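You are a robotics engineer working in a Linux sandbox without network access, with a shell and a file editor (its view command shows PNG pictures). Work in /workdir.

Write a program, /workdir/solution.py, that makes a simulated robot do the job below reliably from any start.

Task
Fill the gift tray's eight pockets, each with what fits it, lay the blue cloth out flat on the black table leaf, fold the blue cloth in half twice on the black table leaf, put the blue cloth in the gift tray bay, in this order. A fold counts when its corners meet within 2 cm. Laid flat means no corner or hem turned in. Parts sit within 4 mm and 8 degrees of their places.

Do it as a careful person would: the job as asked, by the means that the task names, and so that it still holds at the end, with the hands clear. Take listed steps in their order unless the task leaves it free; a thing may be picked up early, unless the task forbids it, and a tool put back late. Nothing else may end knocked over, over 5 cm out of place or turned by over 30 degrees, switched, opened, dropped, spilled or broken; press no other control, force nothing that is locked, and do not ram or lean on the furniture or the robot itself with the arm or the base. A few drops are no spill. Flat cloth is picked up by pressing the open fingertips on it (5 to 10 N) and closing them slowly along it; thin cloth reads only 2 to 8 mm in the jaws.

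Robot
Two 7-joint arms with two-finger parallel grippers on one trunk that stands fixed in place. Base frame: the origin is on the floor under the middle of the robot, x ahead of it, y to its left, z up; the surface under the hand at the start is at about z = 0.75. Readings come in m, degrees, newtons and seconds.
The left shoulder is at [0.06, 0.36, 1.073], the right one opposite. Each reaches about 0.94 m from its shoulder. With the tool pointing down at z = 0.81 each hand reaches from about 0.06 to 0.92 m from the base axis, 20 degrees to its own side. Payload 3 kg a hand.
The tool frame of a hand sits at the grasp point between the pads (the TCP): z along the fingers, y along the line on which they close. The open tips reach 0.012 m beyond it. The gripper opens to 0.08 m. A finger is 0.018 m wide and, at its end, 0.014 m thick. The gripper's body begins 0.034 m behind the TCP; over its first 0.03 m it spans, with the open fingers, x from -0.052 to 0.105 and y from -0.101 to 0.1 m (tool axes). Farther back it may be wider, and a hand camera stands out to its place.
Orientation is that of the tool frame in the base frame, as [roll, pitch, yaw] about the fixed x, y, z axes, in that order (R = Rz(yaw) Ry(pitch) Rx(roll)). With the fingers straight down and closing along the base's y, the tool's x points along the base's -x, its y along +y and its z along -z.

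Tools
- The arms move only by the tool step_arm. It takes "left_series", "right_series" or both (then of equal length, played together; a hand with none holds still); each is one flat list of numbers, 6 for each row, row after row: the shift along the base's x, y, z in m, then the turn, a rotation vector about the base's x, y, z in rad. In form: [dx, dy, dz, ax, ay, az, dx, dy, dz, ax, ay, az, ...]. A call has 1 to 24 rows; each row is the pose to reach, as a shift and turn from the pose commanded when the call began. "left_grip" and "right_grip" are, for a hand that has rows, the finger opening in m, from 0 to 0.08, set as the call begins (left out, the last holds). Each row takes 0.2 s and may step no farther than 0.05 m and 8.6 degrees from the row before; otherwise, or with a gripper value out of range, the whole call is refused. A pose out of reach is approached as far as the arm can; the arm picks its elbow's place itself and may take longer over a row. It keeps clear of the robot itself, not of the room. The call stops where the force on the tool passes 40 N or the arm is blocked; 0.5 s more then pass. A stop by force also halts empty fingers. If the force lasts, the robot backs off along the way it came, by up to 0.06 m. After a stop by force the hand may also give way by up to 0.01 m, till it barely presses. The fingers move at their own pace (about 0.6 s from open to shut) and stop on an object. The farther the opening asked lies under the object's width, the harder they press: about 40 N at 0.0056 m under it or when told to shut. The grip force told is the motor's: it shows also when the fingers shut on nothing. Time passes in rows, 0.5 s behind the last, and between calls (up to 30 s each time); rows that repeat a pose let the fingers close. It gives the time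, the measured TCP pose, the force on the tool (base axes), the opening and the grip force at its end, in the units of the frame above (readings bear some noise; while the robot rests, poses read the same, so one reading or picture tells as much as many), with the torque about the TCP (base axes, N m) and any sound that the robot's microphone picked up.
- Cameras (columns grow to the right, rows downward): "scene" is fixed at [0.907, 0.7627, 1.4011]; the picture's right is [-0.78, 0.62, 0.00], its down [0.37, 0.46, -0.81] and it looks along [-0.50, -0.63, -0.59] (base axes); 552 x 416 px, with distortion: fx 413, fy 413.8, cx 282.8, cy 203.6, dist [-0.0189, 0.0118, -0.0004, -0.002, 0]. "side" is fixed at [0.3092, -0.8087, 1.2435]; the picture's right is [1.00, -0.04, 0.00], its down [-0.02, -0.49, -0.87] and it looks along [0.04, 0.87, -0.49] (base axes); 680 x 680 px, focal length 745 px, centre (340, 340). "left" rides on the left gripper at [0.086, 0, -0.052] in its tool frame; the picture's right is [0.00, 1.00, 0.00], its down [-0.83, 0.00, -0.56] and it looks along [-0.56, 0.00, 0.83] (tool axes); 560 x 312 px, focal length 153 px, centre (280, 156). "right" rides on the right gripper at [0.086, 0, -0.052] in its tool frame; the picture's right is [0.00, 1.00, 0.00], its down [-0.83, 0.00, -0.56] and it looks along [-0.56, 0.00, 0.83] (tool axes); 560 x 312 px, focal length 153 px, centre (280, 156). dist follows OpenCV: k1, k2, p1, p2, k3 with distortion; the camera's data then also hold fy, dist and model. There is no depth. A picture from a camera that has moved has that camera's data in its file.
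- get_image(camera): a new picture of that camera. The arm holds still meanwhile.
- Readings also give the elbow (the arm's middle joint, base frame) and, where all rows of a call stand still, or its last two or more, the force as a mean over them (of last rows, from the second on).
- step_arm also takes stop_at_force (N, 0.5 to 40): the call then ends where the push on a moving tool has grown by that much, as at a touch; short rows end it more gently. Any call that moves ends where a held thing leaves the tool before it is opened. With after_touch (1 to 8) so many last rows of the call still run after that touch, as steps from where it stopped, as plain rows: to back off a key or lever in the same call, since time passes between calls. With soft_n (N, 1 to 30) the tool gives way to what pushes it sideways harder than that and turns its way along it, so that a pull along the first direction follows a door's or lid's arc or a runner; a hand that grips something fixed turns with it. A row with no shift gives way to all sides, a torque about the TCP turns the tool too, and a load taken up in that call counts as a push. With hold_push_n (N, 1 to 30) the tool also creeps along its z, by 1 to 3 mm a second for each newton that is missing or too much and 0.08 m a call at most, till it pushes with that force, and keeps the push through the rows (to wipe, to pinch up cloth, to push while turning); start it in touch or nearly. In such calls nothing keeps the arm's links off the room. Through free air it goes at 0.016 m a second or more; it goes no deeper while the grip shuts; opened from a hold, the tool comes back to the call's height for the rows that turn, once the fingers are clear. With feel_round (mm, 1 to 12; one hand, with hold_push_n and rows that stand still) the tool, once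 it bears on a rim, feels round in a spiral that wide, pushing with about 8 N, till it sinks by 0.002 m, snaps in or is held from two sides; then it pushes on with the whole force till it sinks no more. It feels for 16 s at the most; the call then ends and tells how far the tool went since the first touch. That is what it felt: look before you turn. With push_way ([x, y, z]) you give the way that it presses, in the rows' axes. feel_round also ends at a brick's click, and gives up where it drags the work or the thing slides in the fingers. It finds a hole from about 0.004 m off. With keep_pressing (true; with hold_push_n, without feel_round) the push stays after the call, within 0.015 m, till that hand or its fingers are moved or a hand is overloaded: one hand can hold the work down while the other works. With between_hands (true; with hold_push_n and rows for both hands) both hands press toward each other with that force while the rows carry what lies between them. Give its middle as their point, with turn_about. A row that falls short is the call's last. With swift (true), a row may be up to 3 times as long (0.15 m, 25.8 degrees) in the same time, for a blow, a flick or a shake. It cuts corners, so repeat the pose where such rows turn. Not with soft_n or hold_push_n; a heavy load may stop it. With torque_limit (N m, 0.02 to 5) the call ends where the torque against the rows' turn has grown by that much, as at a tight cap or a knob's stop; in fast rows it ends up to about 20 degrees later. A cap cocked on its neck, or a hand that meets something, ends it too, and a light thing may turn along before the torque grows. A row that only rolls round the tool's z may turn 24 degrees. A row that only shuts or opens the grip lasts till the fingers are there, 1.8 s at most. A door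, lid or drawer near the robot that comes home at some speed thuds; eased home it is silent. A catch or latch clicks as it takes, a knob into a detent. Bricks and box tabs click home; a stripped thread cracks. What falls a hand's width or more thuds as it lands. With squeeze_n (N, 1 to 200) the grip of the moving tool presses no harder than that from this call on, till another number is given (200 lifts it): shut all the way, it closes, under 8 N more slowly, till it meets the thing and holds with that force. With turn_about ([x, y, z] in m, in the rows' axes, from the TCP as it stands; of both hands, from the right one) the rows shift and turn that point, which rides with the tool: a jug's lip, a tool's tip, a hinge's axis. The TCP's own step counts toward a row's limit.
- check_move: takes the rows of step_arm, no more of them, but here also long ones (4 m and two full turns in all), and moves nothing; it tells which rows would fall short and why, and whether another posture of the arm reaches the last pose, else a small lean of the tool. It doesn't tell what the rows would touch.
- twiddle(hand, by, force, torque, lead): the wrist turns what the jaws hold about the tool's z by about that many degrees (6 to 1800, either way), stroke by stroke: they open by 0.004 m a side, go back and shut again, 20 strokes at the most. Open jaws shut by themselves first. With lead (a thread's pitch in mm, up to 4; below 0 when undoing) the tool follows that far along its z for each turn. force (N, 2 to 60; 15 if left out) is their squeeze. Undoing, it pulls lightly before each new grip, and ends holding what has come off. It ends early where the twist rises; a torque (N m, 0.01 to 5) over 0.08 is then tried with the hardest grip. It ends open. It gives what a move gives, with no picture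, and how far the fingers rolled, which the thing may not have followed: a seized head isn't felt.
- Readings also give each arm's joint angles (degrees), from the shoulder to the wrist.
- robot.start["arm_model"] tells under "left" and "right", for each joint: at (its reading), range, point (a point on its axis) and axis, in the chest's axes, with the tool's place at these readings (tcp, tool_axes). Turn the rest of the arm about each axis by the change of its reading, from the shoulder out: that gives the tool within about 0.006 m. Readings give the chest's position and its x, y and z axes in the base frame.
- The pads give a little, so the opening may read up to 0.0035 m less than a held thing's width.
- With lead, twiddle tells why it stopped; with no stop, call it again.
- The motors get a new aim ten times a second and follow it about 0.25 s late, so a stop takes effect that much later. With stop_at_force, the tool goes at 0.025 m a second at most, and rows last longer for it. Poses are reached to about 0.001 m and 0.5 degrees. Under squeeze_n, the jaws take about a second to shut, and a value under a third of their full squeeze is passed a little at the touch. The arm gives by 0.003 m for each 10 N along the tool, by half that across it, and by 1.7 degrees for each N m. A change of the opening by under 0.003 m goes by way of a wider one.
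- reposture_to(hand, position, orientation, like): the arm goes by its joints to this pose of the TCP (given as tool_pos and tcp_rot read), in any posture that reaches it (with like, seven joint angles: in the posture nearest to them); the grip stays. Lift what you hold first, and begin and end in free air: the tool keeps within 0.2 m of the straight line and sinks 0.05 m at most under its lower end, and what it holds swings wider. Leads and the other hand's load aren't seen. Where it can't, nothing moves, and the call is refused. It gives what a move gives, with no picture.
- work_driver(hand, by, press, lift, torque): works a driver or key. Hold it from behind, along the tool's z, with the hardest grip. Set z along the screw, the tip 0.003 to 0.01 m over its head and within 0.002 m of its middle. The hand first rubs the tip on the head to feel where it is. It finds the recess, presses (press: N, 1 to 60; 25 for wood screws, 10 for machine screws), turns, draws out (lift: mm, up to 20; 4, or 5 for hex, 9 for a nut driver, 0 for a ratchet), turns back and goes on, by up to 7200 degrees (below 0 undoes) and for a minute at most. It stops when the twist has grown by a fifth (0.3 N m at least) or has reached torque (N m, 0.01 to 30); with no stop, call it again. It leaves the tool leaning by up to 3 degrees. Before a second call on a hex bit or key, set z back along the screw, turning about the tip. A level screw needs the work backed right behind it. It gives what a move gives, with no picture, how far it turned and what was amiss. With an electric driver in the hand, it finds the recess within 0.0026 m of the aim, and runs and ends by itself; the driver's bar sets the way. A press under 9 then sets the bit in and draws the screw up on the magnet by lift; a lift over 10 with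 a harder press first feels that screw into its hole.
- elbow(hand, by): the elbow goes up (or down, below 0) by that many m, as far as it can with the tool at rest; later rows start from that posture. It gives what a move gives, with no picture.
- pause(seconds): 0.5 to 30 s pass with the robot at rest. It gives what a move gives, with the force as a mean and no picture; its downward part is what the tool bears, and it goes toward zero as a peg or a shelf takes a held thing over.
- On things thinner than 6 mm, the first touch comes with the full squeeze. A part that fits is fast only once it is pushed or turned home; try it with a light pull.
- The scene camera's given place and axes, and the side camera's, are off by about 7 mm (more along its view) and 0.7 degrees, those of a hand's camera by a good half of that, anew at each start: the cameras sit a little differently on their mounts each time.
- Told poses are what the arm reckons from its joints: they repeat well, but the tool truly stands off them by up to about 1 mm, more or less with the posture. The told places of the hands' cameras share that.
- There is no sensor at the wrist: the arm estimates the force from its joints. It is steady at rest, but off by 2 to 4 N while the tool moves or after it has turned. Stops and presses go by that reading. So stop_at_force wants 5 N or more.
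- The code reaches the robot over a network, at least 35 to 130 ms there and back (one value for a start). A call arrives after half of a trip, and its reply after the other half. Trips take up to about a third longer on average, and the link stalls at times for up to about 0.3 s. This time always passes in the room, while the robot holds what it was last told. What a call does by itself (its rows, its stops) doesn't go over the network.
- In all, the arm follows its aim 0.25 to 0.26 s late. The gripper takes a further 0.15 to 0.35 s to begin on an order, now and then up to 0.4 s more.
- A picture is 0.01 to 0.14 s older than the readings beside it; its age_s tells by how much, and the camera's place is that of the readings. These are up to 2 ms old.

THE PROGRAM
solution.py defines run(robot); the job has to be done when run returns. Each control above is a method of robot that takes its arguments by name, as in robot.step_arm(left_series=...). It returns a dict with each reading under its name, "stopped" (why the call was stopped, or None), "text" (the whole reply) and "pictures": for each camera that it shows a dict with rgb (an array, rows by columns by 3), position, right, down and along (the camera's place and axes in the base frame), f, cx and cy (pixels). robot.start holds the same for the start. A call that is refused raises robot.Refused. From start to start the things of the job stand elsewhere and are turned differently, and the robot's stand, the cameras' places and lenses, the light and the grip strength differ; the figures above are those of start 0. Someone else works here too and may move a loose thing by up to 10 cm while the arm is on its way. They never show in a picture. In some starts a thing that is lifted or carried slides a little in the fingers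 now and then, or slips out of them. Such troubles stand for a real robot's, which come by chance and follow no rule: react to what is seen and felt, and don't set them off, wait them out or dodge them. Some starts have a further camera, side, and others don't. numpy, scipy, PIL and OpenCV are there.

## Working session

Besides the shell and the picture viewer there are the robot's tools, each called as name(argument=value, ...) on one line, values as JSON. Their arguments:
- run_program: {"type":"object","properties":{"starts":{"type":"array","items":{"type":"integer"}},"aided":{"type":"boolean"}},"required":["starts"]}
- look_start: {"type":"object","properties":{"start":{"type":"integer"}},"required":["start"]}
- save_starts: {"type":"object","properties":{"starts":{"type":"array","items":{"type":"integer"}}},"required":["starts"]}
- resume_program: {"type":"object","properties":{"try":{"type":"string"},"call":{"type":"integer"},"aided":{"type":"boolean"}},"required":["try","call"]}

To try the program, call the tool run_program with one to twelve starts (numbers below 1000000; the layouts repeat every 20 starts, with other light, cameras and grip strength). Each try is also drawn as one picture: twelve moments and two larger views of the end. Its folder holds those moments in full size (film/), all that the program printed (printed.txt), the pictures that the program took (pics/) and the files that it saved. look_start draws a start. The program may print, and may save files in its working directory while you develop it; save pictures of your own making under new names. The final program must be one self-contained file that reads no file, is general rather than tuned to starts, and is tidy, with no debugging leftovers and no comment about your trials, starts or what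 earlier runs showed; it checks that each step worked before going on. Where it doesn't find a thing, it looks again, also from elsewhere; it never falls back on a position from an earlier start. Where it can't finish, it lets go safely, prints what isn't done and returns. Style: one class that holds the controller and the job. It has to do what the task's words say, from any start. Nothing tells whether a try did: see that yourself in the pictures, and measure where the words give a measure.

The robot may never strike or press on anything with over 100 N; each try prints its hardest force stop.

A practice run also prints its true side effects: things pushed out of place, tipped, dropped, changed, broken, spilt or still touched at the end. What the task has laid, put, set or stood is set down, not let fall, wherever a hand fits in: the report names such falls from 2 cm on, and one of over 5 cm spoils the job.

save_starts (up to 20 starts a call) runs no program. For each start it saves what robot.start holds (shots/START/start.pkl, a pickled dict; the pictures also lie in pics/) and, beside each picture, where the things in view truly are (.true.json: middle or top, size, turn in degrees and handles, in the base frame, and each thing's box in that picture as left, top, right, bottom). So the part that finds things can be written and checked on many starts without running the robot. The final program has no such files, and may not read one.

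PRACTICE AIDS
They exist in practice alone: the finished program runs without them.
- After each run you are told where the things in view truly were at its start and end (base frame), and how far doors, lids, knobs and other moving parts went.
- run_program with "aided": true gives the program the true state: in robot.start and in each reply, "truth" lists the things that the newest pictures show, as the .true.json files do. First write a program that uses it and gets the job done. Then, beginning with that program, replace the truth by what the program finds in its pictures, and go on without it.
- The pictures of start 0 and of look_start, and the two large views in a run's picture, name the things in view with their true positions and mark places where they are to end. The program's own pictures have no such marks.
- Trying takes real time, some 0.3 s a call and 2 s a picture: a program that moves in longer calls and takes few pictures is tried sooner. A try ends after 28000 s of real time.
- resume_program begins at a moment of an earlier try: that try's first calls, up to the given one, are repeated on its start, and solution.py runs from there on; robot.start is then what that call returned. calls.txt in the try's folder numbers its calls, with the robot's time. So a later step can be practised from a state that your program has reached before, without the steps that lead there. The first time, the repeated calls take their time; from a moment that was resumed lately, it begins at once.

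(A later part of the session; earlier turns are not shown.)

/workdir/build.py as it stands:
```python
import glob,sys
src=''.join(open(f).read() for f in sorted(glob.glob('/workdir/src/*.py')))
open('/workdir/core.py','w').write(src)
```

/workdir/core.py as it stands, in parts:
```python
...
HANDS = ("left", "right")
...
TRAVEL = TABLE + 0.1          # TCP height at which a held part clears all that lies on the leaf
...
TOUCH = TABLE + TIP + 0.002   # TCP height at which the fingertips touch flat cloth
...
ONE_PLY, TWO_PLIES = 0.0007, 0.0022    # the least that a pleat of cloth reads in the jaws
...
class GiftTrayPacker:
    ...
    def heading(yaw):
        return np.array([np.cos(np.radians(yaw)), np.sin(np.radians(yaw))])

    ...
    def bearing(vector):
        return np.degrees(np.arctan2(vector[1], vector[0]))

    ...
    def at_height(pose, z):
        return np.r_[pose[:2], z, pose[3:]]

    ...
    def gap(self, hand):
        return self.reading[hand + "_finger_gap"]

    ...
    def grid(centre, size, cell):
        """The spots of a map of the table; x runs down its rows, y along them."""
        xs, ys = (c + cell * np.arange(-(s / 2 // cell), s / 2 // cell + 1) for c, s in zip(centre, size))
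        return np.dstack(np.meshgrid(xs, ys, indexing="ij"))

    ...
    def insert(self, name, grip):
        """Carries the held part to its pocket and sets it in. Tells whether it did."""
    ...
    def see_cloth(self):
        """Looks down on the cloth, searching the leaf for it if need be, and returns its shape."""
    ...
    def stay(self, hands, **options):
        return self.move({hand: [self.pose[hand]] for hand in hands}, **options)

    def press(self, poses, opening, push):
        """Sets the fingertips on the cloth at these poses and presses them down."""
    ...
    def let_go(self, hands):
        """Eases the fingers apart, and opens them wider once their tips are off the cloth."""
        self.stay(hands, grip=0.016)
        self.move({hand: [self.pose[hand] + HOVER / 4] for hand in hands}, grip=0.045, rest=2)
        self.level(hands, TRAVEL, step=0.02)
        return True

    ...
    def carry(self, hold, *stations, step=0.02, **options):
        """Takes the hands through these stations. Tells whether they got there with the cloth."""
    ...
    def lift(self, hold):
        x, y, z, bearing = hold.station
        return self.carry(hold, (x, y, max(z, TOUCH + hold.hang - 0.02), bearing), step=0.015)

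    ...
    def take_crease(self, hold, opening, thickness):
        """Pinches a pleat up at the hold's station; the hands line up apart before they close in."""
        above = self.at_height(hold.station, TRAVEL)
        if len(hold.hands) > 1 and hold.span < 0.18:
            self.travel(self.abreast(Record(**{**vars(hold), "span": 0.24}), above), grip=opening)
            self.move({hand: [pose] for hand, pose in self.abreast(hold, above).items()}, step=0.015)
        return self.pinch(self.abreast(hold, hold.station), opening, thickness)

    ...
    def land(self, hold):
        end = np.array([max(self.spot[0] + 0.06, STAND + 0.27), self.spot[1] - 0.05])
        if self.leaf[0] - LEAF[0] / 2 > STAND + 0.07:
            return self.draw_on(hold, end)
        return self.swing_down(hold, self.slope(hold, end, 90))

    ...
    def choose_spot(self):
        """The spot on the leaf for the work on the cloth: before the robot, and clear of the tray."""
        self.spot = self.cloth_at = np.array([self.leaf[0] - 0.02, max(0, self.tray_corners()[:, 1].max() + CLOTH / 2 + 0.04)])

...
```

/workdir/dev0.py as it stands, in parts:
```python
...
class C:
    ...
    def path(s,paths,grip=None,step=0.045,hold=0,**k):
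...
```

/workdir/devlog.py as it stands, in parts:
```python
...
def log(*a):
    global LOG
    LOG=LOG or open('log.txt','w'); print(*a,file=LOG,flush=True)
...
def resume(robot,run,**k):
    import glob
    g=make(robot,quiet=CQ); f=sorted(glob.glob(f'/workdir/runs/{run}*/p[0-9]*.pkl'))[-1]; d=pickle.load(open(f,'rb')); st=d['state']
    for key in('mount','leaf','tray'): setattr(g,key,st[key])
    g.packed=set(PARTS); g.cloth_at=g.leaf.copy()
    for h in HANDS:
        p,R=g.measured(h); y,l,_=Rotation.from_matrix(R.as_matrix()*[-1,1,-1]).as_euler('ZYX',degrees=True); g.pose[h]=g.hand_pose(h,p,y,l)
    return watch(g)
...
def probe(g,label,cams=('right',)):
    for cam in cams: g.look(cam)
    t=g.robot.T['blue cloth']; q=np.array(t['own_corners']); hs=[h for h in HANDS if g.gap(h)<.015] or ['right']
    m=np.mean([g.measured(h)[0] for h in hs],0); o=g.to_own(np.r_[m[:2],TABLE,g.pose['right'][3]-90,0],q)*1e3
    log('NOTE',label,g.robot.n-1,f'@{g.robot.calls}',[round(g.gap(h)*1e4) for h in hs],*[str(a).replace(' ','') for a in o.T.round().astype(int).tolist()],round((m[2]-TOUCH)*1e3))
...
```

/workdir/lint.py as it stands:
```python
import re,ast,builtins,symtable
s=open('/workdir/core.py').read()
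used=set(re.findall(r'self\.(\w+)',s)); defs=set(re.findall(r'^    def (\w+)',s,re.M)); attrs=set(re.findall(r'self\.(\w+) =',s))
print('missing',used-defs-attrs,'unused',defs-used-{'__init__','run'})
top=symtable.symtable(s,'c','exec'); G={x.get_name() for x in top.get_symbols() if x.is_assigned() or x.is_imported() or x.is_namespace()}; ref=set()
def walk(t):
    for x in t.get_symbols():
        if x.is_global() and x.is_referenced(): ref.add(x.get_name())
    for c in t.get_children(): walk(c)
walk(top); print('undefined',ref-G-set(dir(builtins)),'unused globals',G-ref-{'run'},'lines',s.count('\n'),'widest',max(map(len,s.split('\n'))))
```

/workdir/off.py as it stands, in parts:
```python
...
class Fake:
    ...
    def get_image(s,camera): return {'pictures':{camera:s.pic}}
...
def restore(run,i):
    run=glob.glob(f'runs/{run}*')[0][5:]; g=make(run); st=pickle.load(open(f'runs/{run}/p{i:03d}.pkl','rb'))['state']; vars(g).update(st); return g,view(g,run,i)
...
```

```bash
cd /workdir; cat devlog.py; echo ------; cat exp2.py; echo -----; cat solution.py; echo ----; cat fs.py; echo ---; cat off.py; cat zm.py; cat hp.py
```

```text
import pickle, time, numpy as np, functools, traceback
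import core
from core import *
np.set_printoptions(precision=4,suppress=True,linewidth=200)
LOG=None
def log(*a):
    global LOG
    LOG=LOG or open('log.txt','w'); print(*a,file=LOG,flush=True)
def short(x):
    if isinstance(x,Record): return f'v{x.n}' if hasattr(x,'rgb') else 'cloth' if hasattr(x,'outline') else '{'+', '.join(f'{k}={short(v)}' for k,v in vars(x).items())+'}'
    if isinstance(x,np.ndarray): return str(np.round(x,4).tolist()) if x.size<13 else f'arr{x.shape}'
    if isinstance(x,(list,tuple)): return '('+', '.join(map(short,x[:8]))+')'
    if isinstance(x,dict): return '{'+', '.join(f'{k}:{short(v)}' for k,v in x.items())+'}'
    if isinstance(x,(float,np.floating)): return f'{x:.4g}'
    return str(x)
class Spy:
    def __init__(s,r): s.r=r; s.n=0; s.calls=0; s.last={}; s.T={t['name']:t for t in r.start.get('truth',[])}; s.g=None; s.Refused=r.Refused; s.start=r.start
    def __getattr__(s,k):
        f=getattr(s.r,k)
        def call(**a):
            r=f(**a); s.calls+=1
            if k=='get_image':
                s.T.update({t['name']:t for t in r.get('truth',[])})
                pickle.dump({**r,'last':s.last,'state':s.g and {k:v for k,v in vars(s.g).items() if k in('mount','leaf','tray','packed','pose','spot')}},open(f'p{s.n:03d}.pkl','wb')); s.n+=1
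            elif 'left_tool_pos' in r:
                s.last={k:v for k,v in r.items() if k not in('truth','text','pictures')}
                hs=[h for h in HANDS if h+'_series' in a or a.get('hand')==h]
                log('      .',s.calls,r['clock'],*[f"{h[0]} {r[h+'_tool_pos']} F{r[h+'_force']} g{r[h+'_finger_gap']}" for h in hs],{k:v for k,v in a.items() if 'series' not in k} or '',('STOP '+str(r['stopped'])) if r['stopped'] else '',' '.join(l for l in r['text'].split('\n') if 'short' in l or 'reach' in l)[:300],{k:v for k,v in r.items() if not k.startswith(('left','right','chest')) and k not in('text','truth','pictures','clock','stopped')} or '')
            return r
        return call
QUIET='wrap heading bearing axes tool_turn to_base to_own at_height box shoulder hand_pose strain measured gap move send go travel settle in_reach lookout park make_room look camera project shade likeness bare grid chart outside contrast body nose solids along part_outline tray_outline find_edges fit near_bottle seat holding_pose grip_strain clutter grips seats carried run unit'.split()
def make(robot,quiet=()):
    spy=Spy(robot); g=GiftTrayPacker(spy); spy.g=g; g.depth=0
    look=g.look
    def lk(h): v=look(h); v.n=spy.n-1; return v
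    g.look=lk
    def wrapf(k,f):
        def w(*a,**kw):
            g.depth+=1
            try: r=f(*a,**kw)
            finally: g.depth-=1
            if not(k=='spot_part' and r[1]<0.3): log(' '*g.depth+k,short(a),'->',short(r),f'@{spy.calls}')
            return r
        return w
    for k in dir(GiftTrayPacker):
        if k[0]!='_' and k.islower() and k not in QUIET and k not in quiet: setattr(g,k,wrapf(k,getattr(g,k)))
    return g
def resume(robot,run,**k):
    import glob
    g=make(robot,quiet=CQ); f=sorted(glob.glob(f'/workdir/runs/{run}*/p[0-9]*.pkl'))[-1]; d=pickle.load(open(f,'rb')); st=d['state']
    for key in('mount','leaf','tray'): setattr(g,key,st[key])
    g.packed=set(PARTS); g.cloth_at=g.leaf.copy()
    for h in HANDS:
        p,R=g.measured(h); y,l,_=Rotation.from_matrix(R.as_matrix()*[-1,1,-1]).as_euler('ZYX',degrees=True); g.pose[h]=g.hand_pose(h,p,y,l)
    return watch(g)
CQ='stay level tips trace cloth_mask has_cloth abreast fills corner_pose lift slope is_spread'.split()
def watch(g):
    see=g.see_cloth
    def sc(label=''):
        c=see(); t=g.robot.T.get('blue cloth')
        if t:
            q=np.array(t['own_corners']); c.Q=q[:,:2]; I=lambda a:str((np.array(a)*1e3).round().astype(int).tolist()).replace(' ','')
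            kind='FLAT' if GiftTrayPacker.is_flat(g,c) else 'STRIP' if GiftTrayPacker.is_strip(g,c) else 'SQUARE' if GiftTrayPacker.is_square(g,c) else '?'
            D=np.linalg.norm(q[:,None]-q,axis=2); sides=D[range(4),[1,2,3,0]]
            if D.max()<.05: o=q-q.mean(0); x=['s',I(o[:,0]),'t',I(o[:,1]),'z',I(q[:,2]-.75),'MAX',I(D.max())]
            elif np.sort(sides)[1]<.03 and c.size[1]>.22:
                y=g.wrap(c.yaw,45,180); o=g.to_own(np.r_[c.centre,.75,y,0],q); x=['s',I(o[:,0]),'t',I(o[:,1]),'z',I(o[:,2])]
            else: x=[I(sides),*[f"{np.linalg.norm(c.Q-p.place,axis=1).argmin() if np.linalg.norm(c.Q-p.place,axis=1).min()<.012 else '-'}:{p.doubt:.1f}" for p in c.tips if p.doubt<5]]
            log('see' if getattr(g,'quiet_see',0) else 'SEE',g.robot.n-1,label+kind,f'@{g.robot.calls}',t['lies_open'],round(c.area/.0625,2),I(c.size),round(c.area/c.size.prod(),2),f"z{(t['top_z']-.75)*1e3:.0f}",*x)
        return c
    g.see_cloth=sc
    ch=g.choose_hem
    def choose(c,last):
        l,r=ch(c,last); N=lambda p:np.linalg.norm(c.Q-p.place,axis=1).argmin() if np.linalg.norm(c.Q-p.place,axis=1).min()<.012 else '-'
        if hasattr(c,'Q'): log('NOTE hem',N(l),N(r))
        return l,r
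    g.choose_hem=choose
    th=g.take_hem
    def take(*a):
        g.quiet_see=True; h=th(*a); g.quiet_see=False
        if h: log('NOTE held',round(h.span,3),[g.gap(x) for x in HANDS],f'@{g.robot.calls}')
        return h
    g.take_hem=take
    ir=g.iron
    def iron(c):
        log('NOTE iron'); return ir(c)
    g.iron=iron
    for k in 'fold_once fold_again take_folded'.split():
        def w(*a,f=getattr(g,k),k=k,**kw): log('NOTE',k); return f(*a,**kw)
        setattr(g,k,w)
    for k in 'pinch take_hem carry find_tip'.split():
        def w(*a,f=getattr(g,k),k=k,**kw):
            r=f(*a,**kw)
            if not r and not(k=='carry' and (a[0].span==.24 or 'stop_at_force' in kw or kw.get('step')==.008)): log('NOTE no',k,f'@{g.robot.calls}',[g.gap(h) for h in HANDS],(g.reading['stopped'] or g.reading['text'].replace('\n',' '))[:120] if k=='carry' else '')
            return r
        setattr(g,k,w)
    return g

def probe(g,label,cams=('right',)):
    for cam in cams: g.look(cam)
    t=g.robot.T['blue cloth']; q=np.array(t['own_corners']); hs=[h for h in HANDS if g.gap(h)<.015] or ['right']
    m=np.mean([g.measured(h)[0] for h in hs],0); o=g.to_own(np.r_[m[:2],TABLE,g.pose['right'][3]-90,0],q)*1e3
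    log('NOTE',label,g.robot.n-1,f'@{g.robot.calls}',[round(g.gap(h)*1e4) for h in hs],*[str(a).replace(' ','') for a in o.T.round().astype(int).tolist()],round((m[2]-TOUCH)*1e3))
def instrument(g):
    tc,lg=g.take_crease,g.let_go
    def take(h,op,th):
        r=tc(h,op,th)
        if r and h.hang<.2: probe(g,'pinched',h.hands)
        return r
    def let(hs): probe(g,'landed'); return lg(hs)
    pc=g.press_crease
    def pcr(h): probe(g,'landed'); return pc(h)
    g.press_crease=pcr
    g.take_crease,g.let_go=take,let
    tf,sb=g.take_folded,g.see_bay
    def tfo(*c):
        h=tf(*c)
        if h: probe(g,'regrip')
        return h
    def sba():
        r=sb(); t=g.robot.T['blue cloth']; q=np.array(t['own_corners']); D=np.linalg.norm(q[:,None]-q,axis=2).max()
        log('NOTE bay',g.robot.n-1,f'@{g.robot.calls}',((g.to_own(g.tray,t['centre'])-[0,BAY_Y,0])*1e3).round(),'MAX',round(D*1e3),'top',round(t['top_z']*1e3-750),np.percentile(r[1][60:100,60:100],50).round(2)); return r
    g.take_folded,g.see_bay=tfo,sba
    return g
------
from devlog import *
from exp import snap
U=lambda v: v/np.linalg.norm(v)
def rub(g,hand,a,b,f,op=.002,yaw=None):
    g.make_room(hand); yaw=g.wrap(g.bearing(b-a)+90,-30*SIDE[hand],180) if yaw is None else yaw
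    ok=g.press({hand:np.r_[a,TOUCH,yaw,0]},op,f); ok2=g.go(hand,np.r_[b,g.pose[hand][2:]],step=.004,hold_push_n=f); g.level([hand],TRAVEL,step=.02)
    log('NOTE rub',f,ok,ok2)
def stroke(g,a,b,f,gap=.135,op=.002,pin=12,lean=0):
    e=U(b-a); hand='left' if e[1]>0 else 'right'; o=OTHER[hand]
    hold=Record(hands=HANDS,span=gap,lean=lean,station=np.r_[a-e*gap/2,TOUCH,g.wrap(g.bearing(e),90,180)]); above=g.at_height(hold.station,TRAVEL)
    g.travel(g.abreast(Record(**{**vars(hold),'span':.24}),above),grip=op); g.move({h:[p] for h,p in g.abreast(hold,above).items()},step=.015)
    ok=g.press(g.abreast(hold,hold.station),op,f); g.stay([o],rest=2,hold_push_n=pin,keep_pressing=True)
    ok2=g.go(hand,np.r_[b,g.pose[hand][2:]],step=.004,hold_push_n=f); g.level(HANDS,TRAVEL,step=.02)
    g.move({h:[p] for h,p in g.abreast(Record(**{**vars(hold),'span':.24}),above).items()})
    log('NOTE stroke',f,ok,ok2)
def box_corner(g,c,q):
    K=g.to_base(np.r_[c.centre,0,c.yaw,0],g.box(*np.outer(c.size/2,(-1,1)),(0,)))[:,:2]; k=K[np.linalg.norm(K-q,axis=1).argmin()]; return k,U(c.centre-k)
def crease_hold(g,c,back):
    ahead = g.wrap(c.yaw, 0, 90); own = (c.outline - c.centre) @ np.c_[g.heading(ahead), g.heading(ahead + 90)]
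    crease = c.centre + (own[np.abs(own[:, 1]) < 0.02, 0].max() - back) * g.heading(ahead)
    return Record(hands=["right"], span=0, lean=0, hang=0.095, low=0.012, station=np.r_[crease, TOUCH, ahead + 90])
def profile(g,c):
    g.travel({'right':np.r_[c.middle+[0,-.055],TABLE+.035,90,0]},grip=.08); g.look('right')
def sweep(g,c,a=.03,op=.045,t=-.03,f=7,n=5):
    h=crease_hold(g,c,a-op/2); ah=h.station[3]-90; h.station[:2]+=t*g.heading(ah+90); R=['right']
    if not g.press(g.abreast(h,h.station),op,f): return None
    for k in range(1,n+1):
        h.station[:2]-=op/2/n*g.heading(ah)
        g.go('right',np.r_[h.station[:2],g.pose['right'][2:]],hold_push_n=f,grip=op*(1-k/n),squeeze_n=30)
    g.stay(R,rest=1,hold_push_n=4,grip=0,squeeze_n=30)
    return h
def far_tips(g,c):
    q=c.Q[np.argsort(c.Q[:,0])[2:]]; q=q[np.argsort(-q[:,1])]
    return [min(c.tips,key=lambda t:np.linalg.norm(t.place-p)) for p in q]
def drape2(g,c,tips,back=.012,pressback=0,draw=.02,op=.042,low=SKIM,pics=True):
    hold=g.take_hem(c,tips); assert hold and g.lift(hold) and g.carry(hold, np.r_[g.spot, hold.station[2] + 0.04, 90])
    hold.span=CLOTH; g.carry(hold, hold.station, step=0.004, stop_at_force=6); hold.span = g.pose["left"][1] - g.pose["right"][1] - 0.008
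    end,g.cloth_at=g.spot+[.085,0],g.spot; hold.low=low
    g.draw_on(hold,end)
    if pics: g.look('right')
    g.carry(hold,np.r_[end-[back,0],TOUCH+.002,90],step=.006)
    if pressback:
        g.stay(HANDS,rest=2,hold_push_n=5); g.move({h:[g.pose[h]-[pressback,0,0,0,0]] for h in HANDS},step=.006,hold_push_n=5)
    if pics: g.look('right')
    g.smooth_out(HANDS,op,draw); log('NOTE drape',back,pressback,draw,op,low)
    return g.see_cloth()
-----
import sys; sys.path.insert(0,'/workdir')
from devlog import *
def run(robot):
    t=time.time(); g=instrument(watch(make(robot,CQ))); core.ROUNDS=11
    lf=g.lay_flat; n=[0]
    def once():
        n[0]+=1
        if n[0]>1 and g.see_cloth().area<.04: raise RuntimeError('refold')
        return lf()
    g.lay_flat=once
    land=g.land
    def tryland(h):
        ok=land(h); probe(g,'edge'); end=h.station[:2].copy()
        g.swing_down(h,g.slope(h,end,90)); probe(g,'slope')
        g.carry(h,h.station+[.05,0,0,0]); probe(g,'run')
        return land(h)
    g.land=tryland
    try: g.run()
    except Exception: log(traceback.format_exc()); print('EXC')
    print(len(g.packed),round(time.time()-t),g.robot.calls)
----
import sys,glob,re
# fold summary
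for d in sorted(glob.glob(f'runs/{sys.argv[1]}*')):
    L=[l.strip() for l in open(d+'/log.txt') if l.startswith(('SEE','NOTE'))]
    k=next((i for i,l in enumerate(L) if 'fold_once' in l),len(L))
    pre=''.join('D' if 'NOTE hem' in l else 'i' if 'iron' in l else '' for l in L[:k]); print('==',d[5:],pre)
    out=[]
    for l in L[max(k-1,0):]:
        if re.match('NOTE (fold_|take_folded|held)',l): continue
        l=re.sub(r'^(NOTE|SEE) ','',l); l=re.sub(r' [0-3-]:\d\.\d','',l); out.append('  '+re.sub(r'\b0\.','.',l)[:120])
    print('\n'.join(out[:int(sys.argv[2]) if len(sys.argv)>2 else 16]))
---
import build
from tools_a import *
from core import *
np.set_printoptions(precision=4,suppress=True,linewidth=200)
class Fake:
    def pause(s,**k): return s.last
    def get_image(s,camera): return {'pictures':{camera:s.pic}}
def make(run):
    f=Fake(); f.last=load(run,0)[3]; return GiftTrayPacker(f)
def view(g,run,i):
    n,p,T,l=load(run,i); g.robot.pic=p; g.reading=l; v=g.look(n); v.T=T; v.raw=p['rgb']; return v
def tpose(t):
    n=t['name']; p=np.r_[t['centre'][:2],t['foot_top_z'][0],t['yaw'],0]
    if n in PARTS and PARTS[n].nose: p[:2]-=GiftTrayPacker.heading(p[3])*PARTS[n].nose[0]/2
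    return p
def err(n,p,t):
    d=p-tpose(t); k=1 if n not in PARTS or PARTS[n].nose else PARTS[n].turns
    return np.r_[d[:3]*1000,GiftTrayPacker.wrap(d[3],0,360/k) if k else 0].round(1)
def restore(run,i):
    run=glob.glob(f'runs/{run}*')[0][5:]; g=make(run); st=pickle.load(open(f'runs/{run}/p{i:03d}.pkl','rb'))['state']; vars(g).update(st); return g,view(g,run,i)
def crop(v,u,w=140,h=140,k=3): return cv2.resize(cv2.getRectSubPix(v.raw,(w,h),tuple(map(float,u))),None,fx=k,fy=k,interpolation=cv2.INTER_CUBIC)
import sys
from cv import *
ims=[]
for a in sys.argv[2:]:
    run,ids=a.split(':')
    if run=='l': run=sorted(glob.glob('runs/*'))[-1][5:]
    for i in eval(f'np.r_[{ids.replace("-",":")}]'):
        g,v=restore(run,i); ims.append(cv2.resize(draw(g,v,f'{run[-2:]}:{i}',(.31,.31),.0009),(340,340),interpolation=cv2.INTER_AREA))
grid(ims,int(sys.argv[1]))
import sys; sys.path.insert(0,'/workdir')
from off import *
ims=[]
for a in sys.argv[2:]:
    r,ids=a.split(':')
    for i in map(int,ids.split(',')):
        g,v=restore(r,i); im=np.ascontiguousarray(v.raw[:280,30:530]); cv2.putText(im,f'{r[-2:]}:{i} {v.hand}',(3,15),0,.5,(255,255,0)); ims.append(cv2.resize(im,None,fx=.9,fy=.9,interpolation=cv2.INTER_AREA))
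grid(ims,int(sys.argv[1]))
```

```bash
cd /workdir; cp solution.py tmp/sol_063.py; python3 build.py; cp core.py solution.py; python3 lint.py | head; cp -r src tmp/src_064
```

```text
missing set() unused set()
undefined set() unused globals set() lines 1401 widest 137
```

run_program(starts=[105])

```text
start 105: the program ran to its end; ended at 798 s after 461 calls; force stops 0; side effects: none; picture: runs/064_start105/film.png
truly, at the start (base frame, m): gift tray middle [0.426, -0.285, 0.758], turned 166.0 degrees; cleaner bottle middle [0.419, 0.17, 0.763], turned -120.0 degrees; mini driver middle [0.55, 0.384, 0.758], turned 95.0 degrees; lens brush middle [0.613, 0.249, 0.759], turned 14.0 degrees; gel pot middle [0.432, 0.323, 0.761], turned 164.0 degrees; pad pot middle [0.348, 0.289, 0.76], turned 175.0 degrees; screw vial middle [0.607, 0.09, 0.763], turned -82.0 degrees; hook box middle [0.513, 0.243, 0.759], turned 151.0 degrees; wax cube middle [0.566, 0.029, 0.761], turned 156.0 degrees; blue cloth middle [0.46, 0.022, 0.764], its own corners [[0.436, 0.116, 0.751], [0.443, 0.012, 0.75], [0.505, -0.105, 0.751], [0.529, 0.103, 0.751]], 39% lying open; black table leaf top [0.468, 0.05, 0.75], turned -90.0 degrees; gift tray bay top [0.411, -0.342, 0.753], turned 166.0 degrees; box near end wall middle [0.696, 0.216, 0.806], turned to 3.0 degrees (shut 0.0, open 90.0); box near end wall middle [0.695, 0.214, 0.803], turned to 0.0 degrees (shut 0.0, open 90.0); corner tab middle [0.691, 0.169, 0.807], turned to 5.0 degrees (shut 0.0, open 90.0); corner tab middle [0.691, 0.166, 0.804], turned to 0.0 degrees (shut 0.0, open 90.0)
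truly, at the end (base frame, m): gift tray middle [0.449, -0.342, 0.758], turned 169.0 degrees; cleaner bottle middle [0.498, -0.274, 0.767], turned 169.0 degrees; mini driver middle [0.496, -0.312, 0.762], turned 169.0 degrees; lens brush middle [0.405, -0.296, 0.763], turned 169.0 degrees; gel pot middle [0.402, -0.251, 0.765], turned 37.0 degrees; pad pot middle [0.447, -0.223, 0.764], turned -32.0 degrees; screw vial middle [0.404, -0.209, 0.767], turned 87.0 degrees; hook box middle [0.533, -0.24, 0.763], turned 169.0 degrees; wax cube middle [0.489, -0.23, 0.765], turned -11.0 degrees; blue cloth middle [0.44, -0.392, 0.758], its own corners [[0.388, -0.326, 0.755], [0.424, -0.314, 0.765], [0.391, -0.325, 0.759], [0.39, -0.331, 0.758]], 28% lying open; black table leaf top [0.468, 0.05, 0.75], turned -90.0 degrees; gift tray bay top [0.437, -0.399, 0.753], turned 169.0 degrees; torn plastic bag middle [0.616, 0.584, 0.752], its own corners [[0.571, 0.483, 0.752], [0.663, 0.483, 0.751], [0.663, 0.693, 0.753], [0.571, 0.693, 0.753]], 100% lying open; lid ear middle [0.696, 0.466, 0.814], turned to 90.0 degrees (shut 0.0, open 90.0); corner tab middle [0.693, 0.467, 0.769], turned to 90.0 degrees (shut 0.0, open 90.0); box near end wall middle [0.691, 0.453, 0.766], turned to 90.0 degrees (shut 0.0, open 90.0)
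truly, parts that move: box near end wall turns from 0 (shut) to 90 (open) degrees: 3 at the start, 3 to 3 on the way, 3 at the end; box near end wall turns from 0 (shut) to 90 (open) degrees: 0 at the start, 0 to 0 on the way, 0 at the end; corner tab turns from 0 (shut) to 90 (open) degrees: 5 at the start, 0 to 5 on the way, 5 at the end; corner tab turns from 0 (shut) to 90 (open) degrees: 0 at the start, 0 to 0 on the way, 0 at the end; corner tab turns from 0 (shut) to 90 (open) degrees: 0 at the start, 0 to 90 on the way, 90 at the end; lid ear turns from 0 (shut) to 90 (open) degrees: 0 at the start, 0 to 90 on the way, 90 at the end; left temple arm turns from 85 (shut) to 0 (open) degrees: -0 at the start, -0 to -0 on the way, -0 at the end; right temple arm turns from 88 (shut) to 0 (open) degrees: 0 at the start, 0 to 0 on the way, 0 at the end
Done: filling the pockets
Done: laying the cloth flat, folding it and putting it in the bay
Done: the last look at the pockets
```

```bash
cd /workdir; ls tmp | tr '\n' ' ' | cut -c1-1500; echo; ls runs/063_start93 | grep -v pkl | tr '\n' ' '; python3 fs.py 063_start9[3-7] 12 | cut -c1-130
```

```text
a.png a1.png a2.png a3.png all_left0.png all_left1.png all_right0.png all_right1.png all_scene0.png all_scene1.png all_side0.png all_side1.png b.png ba.py c0.py c1.py c2.py c3.py cal.pkl e.py e1.py e2.py e3.py e4.py last.sh o1.py o2.py o3.py o4.py o5.py o6.py o7.py o8.py o9.py p0.py r0.py s1.py s2.py s3.py s4.py s5.py s6.py sol_063.py src_041 src_046 src_054 src_060 src_064 t0.py t1.py 

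calls.txt film film.png log.txt pics printed.txt solution.py == 063_start93 Di
  80 FLAT @304 .96 .95 [247,249] .96 z10 [243,237,240,242]
  pinched 82 @313 [20, 20] [107,-109,-105,106] [126,118,-127,-118] [1,1,1,1] 0
  landed 83 @317 [20, 20] [-104,-107,-105,-101] [125,117,-126,-121] [1,1,1,1] 12
  84 STRIP @325 .51 .5 [127,252] .97 z14 s [-60,-63,-62,-59] t [127,119,-124,-120] z [1,1,1,1]
  pinched 86 @335 [26, 28] [-106,-94,94,93] [-54,-57,-62,-58] [1,2,1,1] 1
  edge 87 @339 [26, 28] [-119,-98,-87,-93] [-42,-56,-64,-55] [1,2,3,1] 7
  slope 88 @343 [26, 29] [-122,-99,-90,-94] [-36,-54,-62,-56] [1,2,3,2] 7
  run 89 @345 [26, 29] [-122,-99,-91,-94] [-36,-55,-62,-56] [1,2,3,2] 7
  landed 90 @349 [26, 29] [-121,-99,-91,-95] [-36,-54,-60,-51] [1,2,3,2] 7
  92 ? @359 .28 .28 [131,147] .9 z15 s [-19,3,11,7] t [13,-4,-8,0] z [1,2,3,2] MAX 37
  93 ? @361 .28 .28 [131,146] .9 z15 s [-19,3,11,7] t [13,-4,-8,0] z [1,2,3,2] MAX 37
== 063_start94 Di
  89 FLAT @367 .96 .97 [249,253] .96 z9 [244,235,240,245]
  pinched 91 @374 [22, 22] [106,-105,-106,105] [132,117,-124,-116] [1,1,6,1] 0
  landed 92 @378 [22, 22] [-103,-107,-107,-102] [130,119,-123,-116] [1,1,8,1] 11
  93 STRIP @385 .51 .51 [129,255] .97 z13 s [-57,-60,-61,-58] t [127,115,-124,-118] z [1,1,8,1]
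  pinched 95 @394 [33, 33] [-101,-87,97,97] [-55,-56,-59,-54] [1,1,5,1] 1
  edge 96 @398 [33, 33] [-110,-97,-95,-108] [-50,-54,-60,-49] [1,3,1,1] 6
  slope 97 @402 [33, 33] [-108,-94,-89,-105] [-53,-58,-65,-52] [1,2,1,1] 7
  run 98 @404 [33, 33] [-108,-94,-89,-105] [-52,-57,-64,-51] [1,3,1,1] 8
  landed 99 @408 [33, 33] [-107,-96,-90,-104] [-54,-56,-64,-52] [2,3,1,1] 7
  101 SQUARE @417 .27 .27 [132,135] .95 z22 s [-8,5,9,-5] t [3,1,-8,4] z [2,3,1,1] MAX 20
  regrip 102 @427 [81] [-105,-91,-87,-102] [-55,-58,-65,-54] [2,3,1,1] 1
  landed 103 @430 [89] [-123,-99,-109,-122] [-52,-56,-63,-51] [6,9,5,5] 7
== 063_start95 Dii
  81 FLAT @311 .98 .97 [249,250] .97 z7 [246,240,243,243]
  pinched 83 @320 [20, 17] [106,105,-107,-107] [-129,119,125,-122] [1,1,1,1] 0
  landed 84 @324 [20, 17] [-105,-100,-103,-106] [-126,119,125,-121] [1,4,3,4] 10
  85 STRIP @331 .52 .51 [127,255] .98 z8 s [-60,-60,-63,-60] t [-127,118,124,-122] z [1,3,3,4]
  pinched 87 @340 [26, 26] [102,-95,-95,94] [-56,-56,-59,-58] [1,2,2,2] 1
  edge 88 @344 [26, 26] [-105,-96,-98,-87] [-48,-58,-60,-62] [1,3,3,1] 7
  slope 89 @348 [26, 26] [-105,-94,-97,-85] [-51,-59,-63,-63] [1,3,3,1] 7
  run 90 @350 [26, 26] [-106,-96,-98,-86] [-50,-58,-61,-62] [1,3,3,1] 7
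  landed 91 @354 [26, 26] [-104,-96,-98,-86] [-51,-58,-61,-63] [1,3,3,1] 7
  93 SQUARE @364 .26 .26 [128,134] .96 z17 s [-9,0,-2,10] t [8,0,-3,-5] z [1,3,4,1] MAX 23
  regrip 94 @374 [90] [-100,-91,-93,-79] [-57,-64,-66,-69] [1,2,3,1] 1
  landed 95 @377 [87] [-116,-99,-99,-101] [-55,-63,-65,-65] [6,9,10,5] 7
== 063_start96 DD
  86 FLAT @383 .98 .98 [251,253] .97 z7 [244,240,243,245]
  pinched 88 @391 [20, 20] [-107,106,109,-106] [-127,-124,121,119] [1,1,1,3] 0
  landed 89 @395 [20, 20] [-106,-101,-102,-111] [-127,-123,121,119] [1,1,2,4] 10
  90 STRIP @402 .5 .51 [129,252] .97 z13 s [-60,-58,-59,-59] t [-124,-121,122,122] z [1,1,3,5]
  pinched 92 @411 [30, 26] [95,93,-105,-95] [-58,-57,-48,-53] [1,1,4,6] 1
  edge 93 @415 [30, 26] [-85,-85,-109,-97] [-69,-67,-48,-59] [5,5,6,8] 7
  slope 94 @419 [30, 26] [-84,-86,-113,-96] [-67,-64,-41,-59] [5,4,5,6] 9
  run 95 @421 [30, 26] [-84,-87,-112,-96] [-68,-65,-40,-58] [5,4,5,7] 8
  landed 96 @425 [30, 26] [-84,-84,-114,-96] [-67,-66,-39,-57] [5,5,7,9] 9
  98 ? @435 .28 .28 [138,146] .88 z17 s [10,10,-20,-2] t [-10,-9,18,0] z [5,5,7,9] MAX 41
  99 ? @437 .28 .28 [138,147] .87 z17 s [10,10,-20,-2] t [-10,-9,18,0] z [5,5,7,9] MAX 41
== 063_start97 DDDii
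  78 FLAT @408 .96 .96 [245,252] .97 z14 [242,239,241,234]
  pinched 80 @416 [19, 19] [107,-105,-108,108] [123,122,-124,-117] [12,2,1,1] 0
  landed 81 @420 [19, 19] [-100,-109,-106,-102] [126,118,-126,-119] [1,7,1,1] 12
  82 STRIP @427 .51 .5 [128,253] .97 z16 s [-56,-60,-59,-58] t [126,119,-124,-119] z [1,7,1,1]
  pinched 84 @437 [27, 30] [-103,-93,94,95] [-49,-54,-59,-54] [1,7,1,1] 1
  edge 85 @441 [30, 30] [-105,-96,-88,-94] [-48,-54,-62,-54] [1,9,5,5] 7
  slope 86 @445 [30, 30] [-107,-95,-89,-93] [-48,-54,-60,-55] [3,9,5,7] 7
  run 87 @447 [30, 30] [-105,-95,-90,-94] [-50,-55,-62,-57] [1,9,5,6] 7
  landed 88 @451 [30, 30] [-105,-95,-89,-93] [-49,-54,-62,-57] [1,9,4,5] 7
  90 SQUARE @461 .27 .27 [133,133] .95 z14 s [-9,1,7,2] t [6,2,-7,-2] z [1,9,5,5] MAX 21
  regrip 91 @471 [89] [-104,-94,-90,-94] [-49,-53,-61,-56] [1,9,4,5] 0
  no carry @473 [.0448, .0027] clock: 844.2 left_tool_pos: [.3802, .5799, 1.0303] left_tcp_rot: [179.9, -.1, 179.8] left_f
```

```bash
cd /workdir; cat > hz.py <<'E'
import sys; sys.path.insert(0,'/workdir')
from off import *
ims=[]
for a in sys.argv[2:]:
    r,ids=a.split(':')
    for i in map(int,ids.split(',')):
        g,v=restore(r,i); im=cv2.resize(v.raw[110:270,170:390],None,fx=2,fy=2,interpolation=cv2.INTER_CUBIC); im=np.clip(im*1.4,0,255).astype(np.uint8); cv2.putText(im,f'{r[-2:]}:{i} {v.hand}',(3,15),0,.5,(255,255,0)); ims.append(im)
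grid(ims,int(sys.argv[1]))
E
python3 hz.py 3 063_start93:85,86,87 063_start96:91,92,93 063_start95:86,87,88
```

```text
(no output)
```

View /workdir/tmp/a.png

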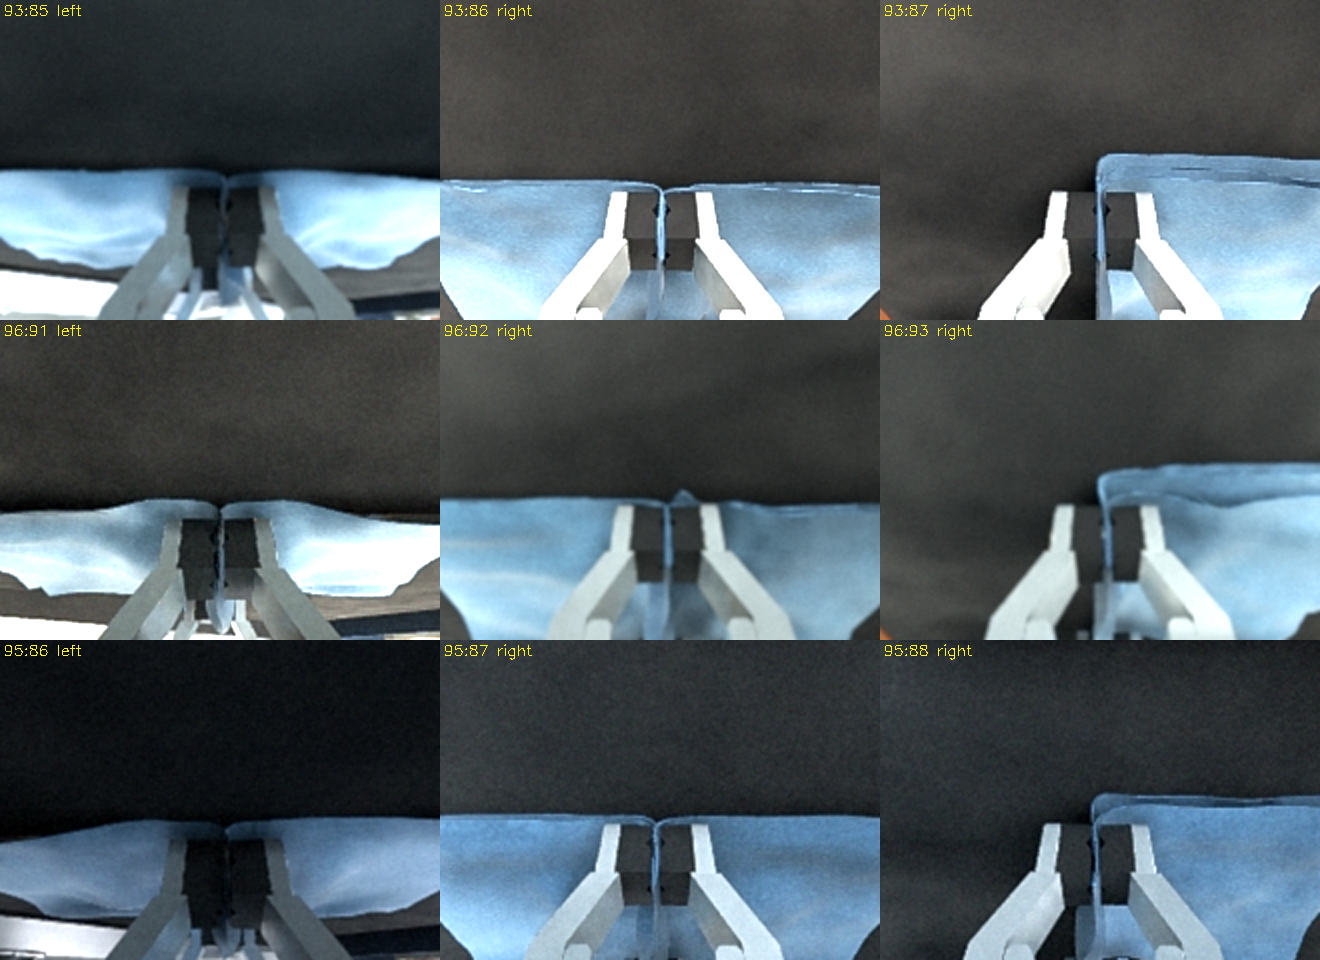

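```bash
cd /workdir; cat > exp3.py <<'E'
from devlog import *
def pop():
    L=open('/workdir/tmp/queue.txt').read().strip().split('\n'); open('/workdir/tmp/queue.txt','w').write('\n'.join(L[1:])+'\n'); return L[0]
def begin(robot,run):
    g=resume(robot,run); g.choose_spot(); return g
def pinch2(g,poses,op,f=7,s1=7.5,s2=30,f2=4):
    assert g.press(poses,op,f)
    g.stay(poses,rest=1,hold_push_n=f,grip=0,squeeze_n=s1); a=[g.gap(h) for h in poses]
    g.stay(poses,rest=1,hold_push_n=f2,grip=0,squeeze_n=s2); log('NOTE gaps',a)
    return True
def fold2(g,op=.062,inset=.06,span=.102,off=0,stretch=0,side=False,**k):
    strip=g.see_cloth()
    corners=g.corners(strip,-45); bearing=g.bearing(corners[0]-corners[3])+90
    middle=corners[::3].mean(0)+inset*g.heading(bearing)+off*g.heading(bearing-90)
    hold=Record(hands=HANDS,span=span,lean=-16,hang=.1,low=.008,station=np.r_[middle,TOUCH,bearing])
    g.pinch=lambda p,o,t:pinch2(g,p,o,**k)
    g.take_crease(hold,op,TWO_PLIES); probe(g,'pinched')
    x,y,z,b=hold.station
    g.lift(hold); g.carry(hold,(x,y,TOUCH+.15,b),rest=4); probe(g,'hang',HANDS)
    g.carry(hold,(x,y,TOUCH+.15,90),rest=4); probe(g,'turned')
    if side: g.robot.get_image(camera='side')
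    g.land(hold); probe(g,'landed'); g.let_go(HANDS); hold.span=.24; g.carry(hold,g.at_height(hold.station,TRAVEL))
    return g.see_cloth()
E
cat > solution.py <<'E'
import sys; sys.path.insert(0,'/workdir')
from exp3 import *
def run(robot):
    line=pop(); log('NOTE',line); run,code=line.split(' ',1); g=begin(robot,run)
    try: exec(code,{**globals(),'g':g})
    except Exception: log('NOTE',traceback.format_exc().replace('\n',' ')[-400:]); print('EXC')
E
cp solution.py tmp/sol_queue.py
cat > nt.py <<'E'
import sys,glob,re
for d in sorted(glob.glob('runs/*'))[-int(sys.argv[1]):]:
    print('==',d[5:])
    for l in open(d+'/log.txt'):
        if l.startswith(('SEE','NOTE')): print('  '+re.sub(r'\b0\.','.',re.sub(r'^(NOTE|SEE) ','',l.strip()))[:int(sys.argv[2]) if len(sys.argv)>2 else 150])
E
cat > tmp/queue.txt <<'E'
063_start93 fold2(g,s2=200)
063_start93 fold2(g,s2=8)
063_start93 fold2(g,op=.08)
E
sed -n 323,327p runs/063_start93/calls.txt | cut -c1-100; ls runs/063_start93/pics | head -5; ls runs/063_start9*/pics/000_side.png
```

```text
323 539.4 s step_arm
324 541.0 s reposture_to
325 541.1 s get_image
326 546.9 s step_arm
327 549.4 s step_arm
000_left.json
000_left.png
000_right.json
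000_right.png
000_scene.json
runs/063_start92/pics/000_side.png
runs/063_start93/pics/000_side.png
runs/063_start94/pics/000_side.png
runs/063_start95/pics/000_side.png
runs/063_start96/pics/000_side.png
runs/063_start97/pics/000_side.png
runs/063_start98/pics/000_side.png
```

resume_program(try="063_start93", call=325, aided=true)

```text
start 93: the program crashed; ended at 541 s after 0 calls; force stops 0; side effects: none; picture: runs/065_start93/film.png
truly, at the start (base frame, m): gift tray middle [0.389, -0.384, 0.758], turned 1.0 degrees; cleaner bottle middle [0.463, 0.269, 0.763], turned 117.0 degrees; mini driver middle [0.296, 0.027, 0.758], turned -112.0 degrees; lens brush middle [0.401, 0.373, 0.759], turned 124.0 degrees; gel pot middle [0.299, -0.118, 0.761], turned 81.0 degrees; pad pot middle [0.316, 0.337, 0.76], turned -139.0 degrees; screw vial middle [0.495, 0.407, 0.763], turned -118.0 degrees; hook box middle [0.543, 0.061, 0.759], turned -176.0 degrees; wax cube middle [0.585, 0.358, 0.761], turned -19.0 degrees; blue cloth middle [0.467, -0.064, 0.764], its own corners [[0.42, 0.026, 0.758], [0.46, -0.061, 0.752], [0.563, -0.162, 0.751], [0.494, 0.028, 0.755]], 36% lying open; black table leaf top [0.418, 0.0, 0.75], turned -90.0 degrees; gift tray bay top [0.388, -0.325, 0.753], turned 1.0 degrees; box near end wall middle [0.646, 0.166, 0.806], turned to 3.0 degrees (shut 0.0, open 90.0); corner tab middle [0.654, 0.212, 0.805], turned to 0.0 degrees (shut 0.0, open 90.0); box near end wall middle [0.645, 0.164, 0.803], turned to 0.0 degrees (shut 0.0, open 90.0); corner tab middle [0.653, 0.21, 0.803], turned to 0.0 degrees (shut 0.0, open 90.0)
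truly, at the end (base frame, m): gift tray middle [0.389, -0.385, 0.758], turned 2.0 degrees; cleaner bottle middle [0.356, -0.46, 0.767], turned 2.0 degrees; mini driver middle [0.349, -0.423, 0.762], turned -179.0 degrees; lens brush middle [0.441, -0.42, 0.763], turned 1.0 degrees; gel pot middle [0.454, -0.464, 0.765], turned 158.0 degrees; pad pot middle [0.416, -0.499, 0.764], turned -153.0 degrees; screw vial middle [0.461, -0.504, 0.767], turned -130.0 degrees; hook box middle [0.329, -0.503, 0.763], turned -179.0 degrees; wax cube middle [0.374, -0.502, 0.765], turned 2.0 degrees; blue cloth middle [0.398, 0.046, 0.752], its own corners [[0.268, 0.095, 0.751], [0.272, 0.087, 0.751], [0.446, -0.082, 0.751], [0.445, -0.077, 0.751]], 51% lying open; black table leaf top [0.418, 0.0, 0.75], turned -90.0 degrees; gift tray bay top [0.388, -0.326, 0.753], turned 2.0 degrees; corner tab middle [0.641, 0.119, 0.807], turned to 5.0 degrees (shut 0.0, open 90.0); corner tab middle [0.641, 0.117, 0.804], turned to 0.0 degrees (shut 0.0, open 90.0); box near end wall middle [0.646, 0.166, 0.806], turned to 3.0 degrees (shut 0.0, open 90.0); box near end wall middle [0.645, 0.164, 0.803], turned to 0.0 degrees (shut 0.0, open 90.0)
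truly, parts that move: box near end wall turns from 0 (shut) to 90 (open) degrees: 3 at the start, 3 to 3 on the way, 3 at the end; corner tab turns from 0 (shut) to 90 (open) degrees: 0 at the start, 0 to 5 on the way, 5 at the end; box near end wall turns from 0 (shut) to 90 (open) degrees: 0 at the start, 0 to 0 on the way, 0 at the end; corner tab turns from 0 (shut) to 90 (open) degrees: 0 at the start, 0 to 0 on the way, 0 at the end; lid ear turns from 0 (shut) to 90 (open) degrees: 0 at the start, 0 to 0 on the way, 0 at the end; lid ear turns from 0 (shut) to 90 (open) degrees: 0 at the start, 0 to 0 on the way, 0 at the end; lid ear turns from 0 (shut) to 90 (open) degrees: 90 at the start, 90 to 90 on the way, 90 at the end; corner tab turns from 0 (shut) to 90 (open) degrees: 0 at the start, 0 to 90 on the way, 90 at the end
._lib._array_api import (
        is_cupy, is_jax, scipy_namespace_for, SCIPY_ARRAY_API
    )
    from scipy._lib.array_api_compat import (
    ...<11 lines>...
    )
    from numpy import *  # noqa: F403  # pyright: ignore[reportWildcardImportFromLibrary]
    ^^^^^^^^^^^^^^^^^^^
  File "<frozen importlib._bootstrap>", line 1418, in _handle_fromlist
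  File "<frozen importlib._bootstrap>", line 1420, in _handle_fromlist
    import numpy.f2py as f2py
    from . import diagnose, f2py2e
    from . import (
    ...<8 lines>...
    )
    from .crackfortran import markoutercomma
    from pathlib import Path
    from ._local import *
    import ntpath
  File "<frozen importlib._bootstrap>", line 1360, in _find_and_load
  File "<frozen importlib._bootstrap>", line 1331, in _find_and_load_unlocked
  File "<frozen importlib._bootstrap>", line 935, in _load_unlocked
  File "<frozen importlib._bootstrap>", line 1176, in exec_module
  File "<frozen ntpath>", line 172, in <module>
  File "/workdir/nt.py", line 2, in <module>
    for d in sorted(glob.glob('runs/*'))[-int(sys.argv[1]):]:
                                              ~~~~~~~~^^^
IndexError: list index out of range
```

resume_program(try="063_start93", call=325, aided=true)

```text
start 93: the program crashed; ended at 541 s after 0 calls; force stops 0; side effects: none; picture: runs/066_start93/film.png
truly, at the start (base frame, m): gift tray middle [0.389, -0.384, 0.758], turned 1.0 degrees; cleaner bottle middle [0.463, 0.269, 0.763], turned 117.0 degrees; mini driver middle [0.296, 0.027, 0.758], turned -112.0 degrees; lens brush middle [0.401, 0.373, 0.759], turned 124.0 degrees; gel pot middle [0.299, -0.118, 0.761], turned 81.0 degrees; pad pot middle [0.316, 0.337, 0.76], turned -139.0 degrees; screw vial middle [0.495, 0.407, 0.763], turned -118.0 degrees; hook box middle [0.543, 0.061, 0.759], turned -176.0 degrees; wax cube middle [0.585, 0.358, 0.761], turned -19.0 degrees; blue cloth middle [0.467, -0.064, 0.764], its own corners [[0.42, 0.026, 0.758], [0.46, -0.061, 0.752], [0.563, -0.162, 0.751], [0.494, 0.028, 0.755]], 36% lying open; black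 table leaf top [0.418, 0.0, 0.75], turned -90.0 degrees; gift tray bay top [0.388, -0.325, 0.753], turned 1.0 degrees; box near end wall middle [0.646, 0.166, 0.806], turned to 3.0 degrees (shut 0.0, open 90.0); corner tab middle [0.654, 0.212, 0.805], turned to 0.0 degrees (shut 0.0, open 90.0); box near end wall middle [0.645, 0.164, 0.803], turned to 0.0 degrees (shut 0.0, open 90.0); corner tab middle [0.653, 0.21, 0.803], turned to 0.0 degrees (shut 0.0, open 90.0)
truly, at the end (base frame, m): gift tray middle [0.389, -0.385, 0.758], turned 2.0 degrees; cleaner bottle middle [0.356, -0.46, 0.767], turned 2.0 degrees; mini driver middle [0.349, -0.423, 0.762], turned -179.0 degrees; lens brush middle [0.441, -0.42, 0.763], turned 1.0 degrees; gel pot middle [0.454, -0.464, 0.765], turned 158.0 degrees; pad pot middle [0.416, -0.499, 0.764], turned -153.0 degrees; screw vial middle [0.461, -0.504, 0.767], turned -130.0 degrees; hook box middle [0.329, -0.503, 0.763], turned -179.0 degrees; wax cube middle [0.374, -0.502, 0.765], turned 2.0 degrees; blue cloth middle [0.398, 0.046, 0.752], its own corners [[0.268, 0.095, 0.751], [0.272, 0.087, 0.751], [0.446, -0.082, 0.751], [0.445, -0.077, 0.751]], 51% lying open; black table leaf top [0.418, 0.0, 0.75], turned -90.0 degrees; gift tray bay top [0.388, -0.326, 0.753], turned 2.0 degrees; corner tab middle [0.641, 0.119, 0.807], turned to 5.0 degrees (shut 0.0, open 90.0); corner tab middle [0.641, 0.117, 0.804], turned to 0.0 degrees (shut 0.0, open 90.0); box near end wall middle [0.646, 0.166, 0.806], turned to 3.0 degrees (shut 0.0, open 90.0); box near end wall middle [0.645, 0.164, 0.803], turned to 0.0 degrees (shut 0.0, open 90.0)
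truly, parts that move: box near end wall turns from 0 (shut) to 90 (open) degrees: 3 at the start, 3 to 3 on the way, 3 at the end; corner tab turns from 0 (shut) to 90 (open) degrees: 0 at the start, 0 to 5 on the way, 5 at the end; box near end wall turns from 0 (shut) to 90 (open) degrees: 0 at the start, 0 to 0 on the way, 0 at the end; corner tab turns from 0 (shut) to 90 (open) degrees: 0 at the start, 0 to 0 on the way, 0 at the end
    from ._support_alternative_backends import *
    from scipy._lib._array_api import (
        is_cupy, is_jax, scipy_namespace_for, SCIPY_ARRAY_API
    )
    from scipy._lib.array_api_compat import (
    ...<11 lines>...
    )
    from numpy import *  # noqa: F403  # pyright: ignore[reportWildcardImportFromLibrary]
    ^^^^^^^^^^^^^^^^^^^
  File "<frozen importlib._bootstrap>", line 1418, in _handle_fromlist
  File "<frozen importlib._bootstrap>", line 1420, in _handle_fromlist
    import numpy.testing as testing
    from ._private import extbuild
    import pathlib
    from ._local import *
    import ntpath
  File "<frozen importlib._bootstrap>", line 1360, in _find_and_load
  File "<frozen importlib._bootstrap>", line 1331, in _find_and_load_unlocked
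  File "<frozen importlib._bootstrap>", line 935, in _load_unlocked
  File "<frozen importlib._bootstrap>", line 1176, in exec_module
  File "<frozen ntpath>", line 172, in <module>
  File "/workdir/nt.py", line 2, in <module>
    for d in sorted(glob.glob('runs/*'))[-int(sys.argv[1]):]:
                                              ~~~~~~~~^^^
IndexError: list index out of range
```

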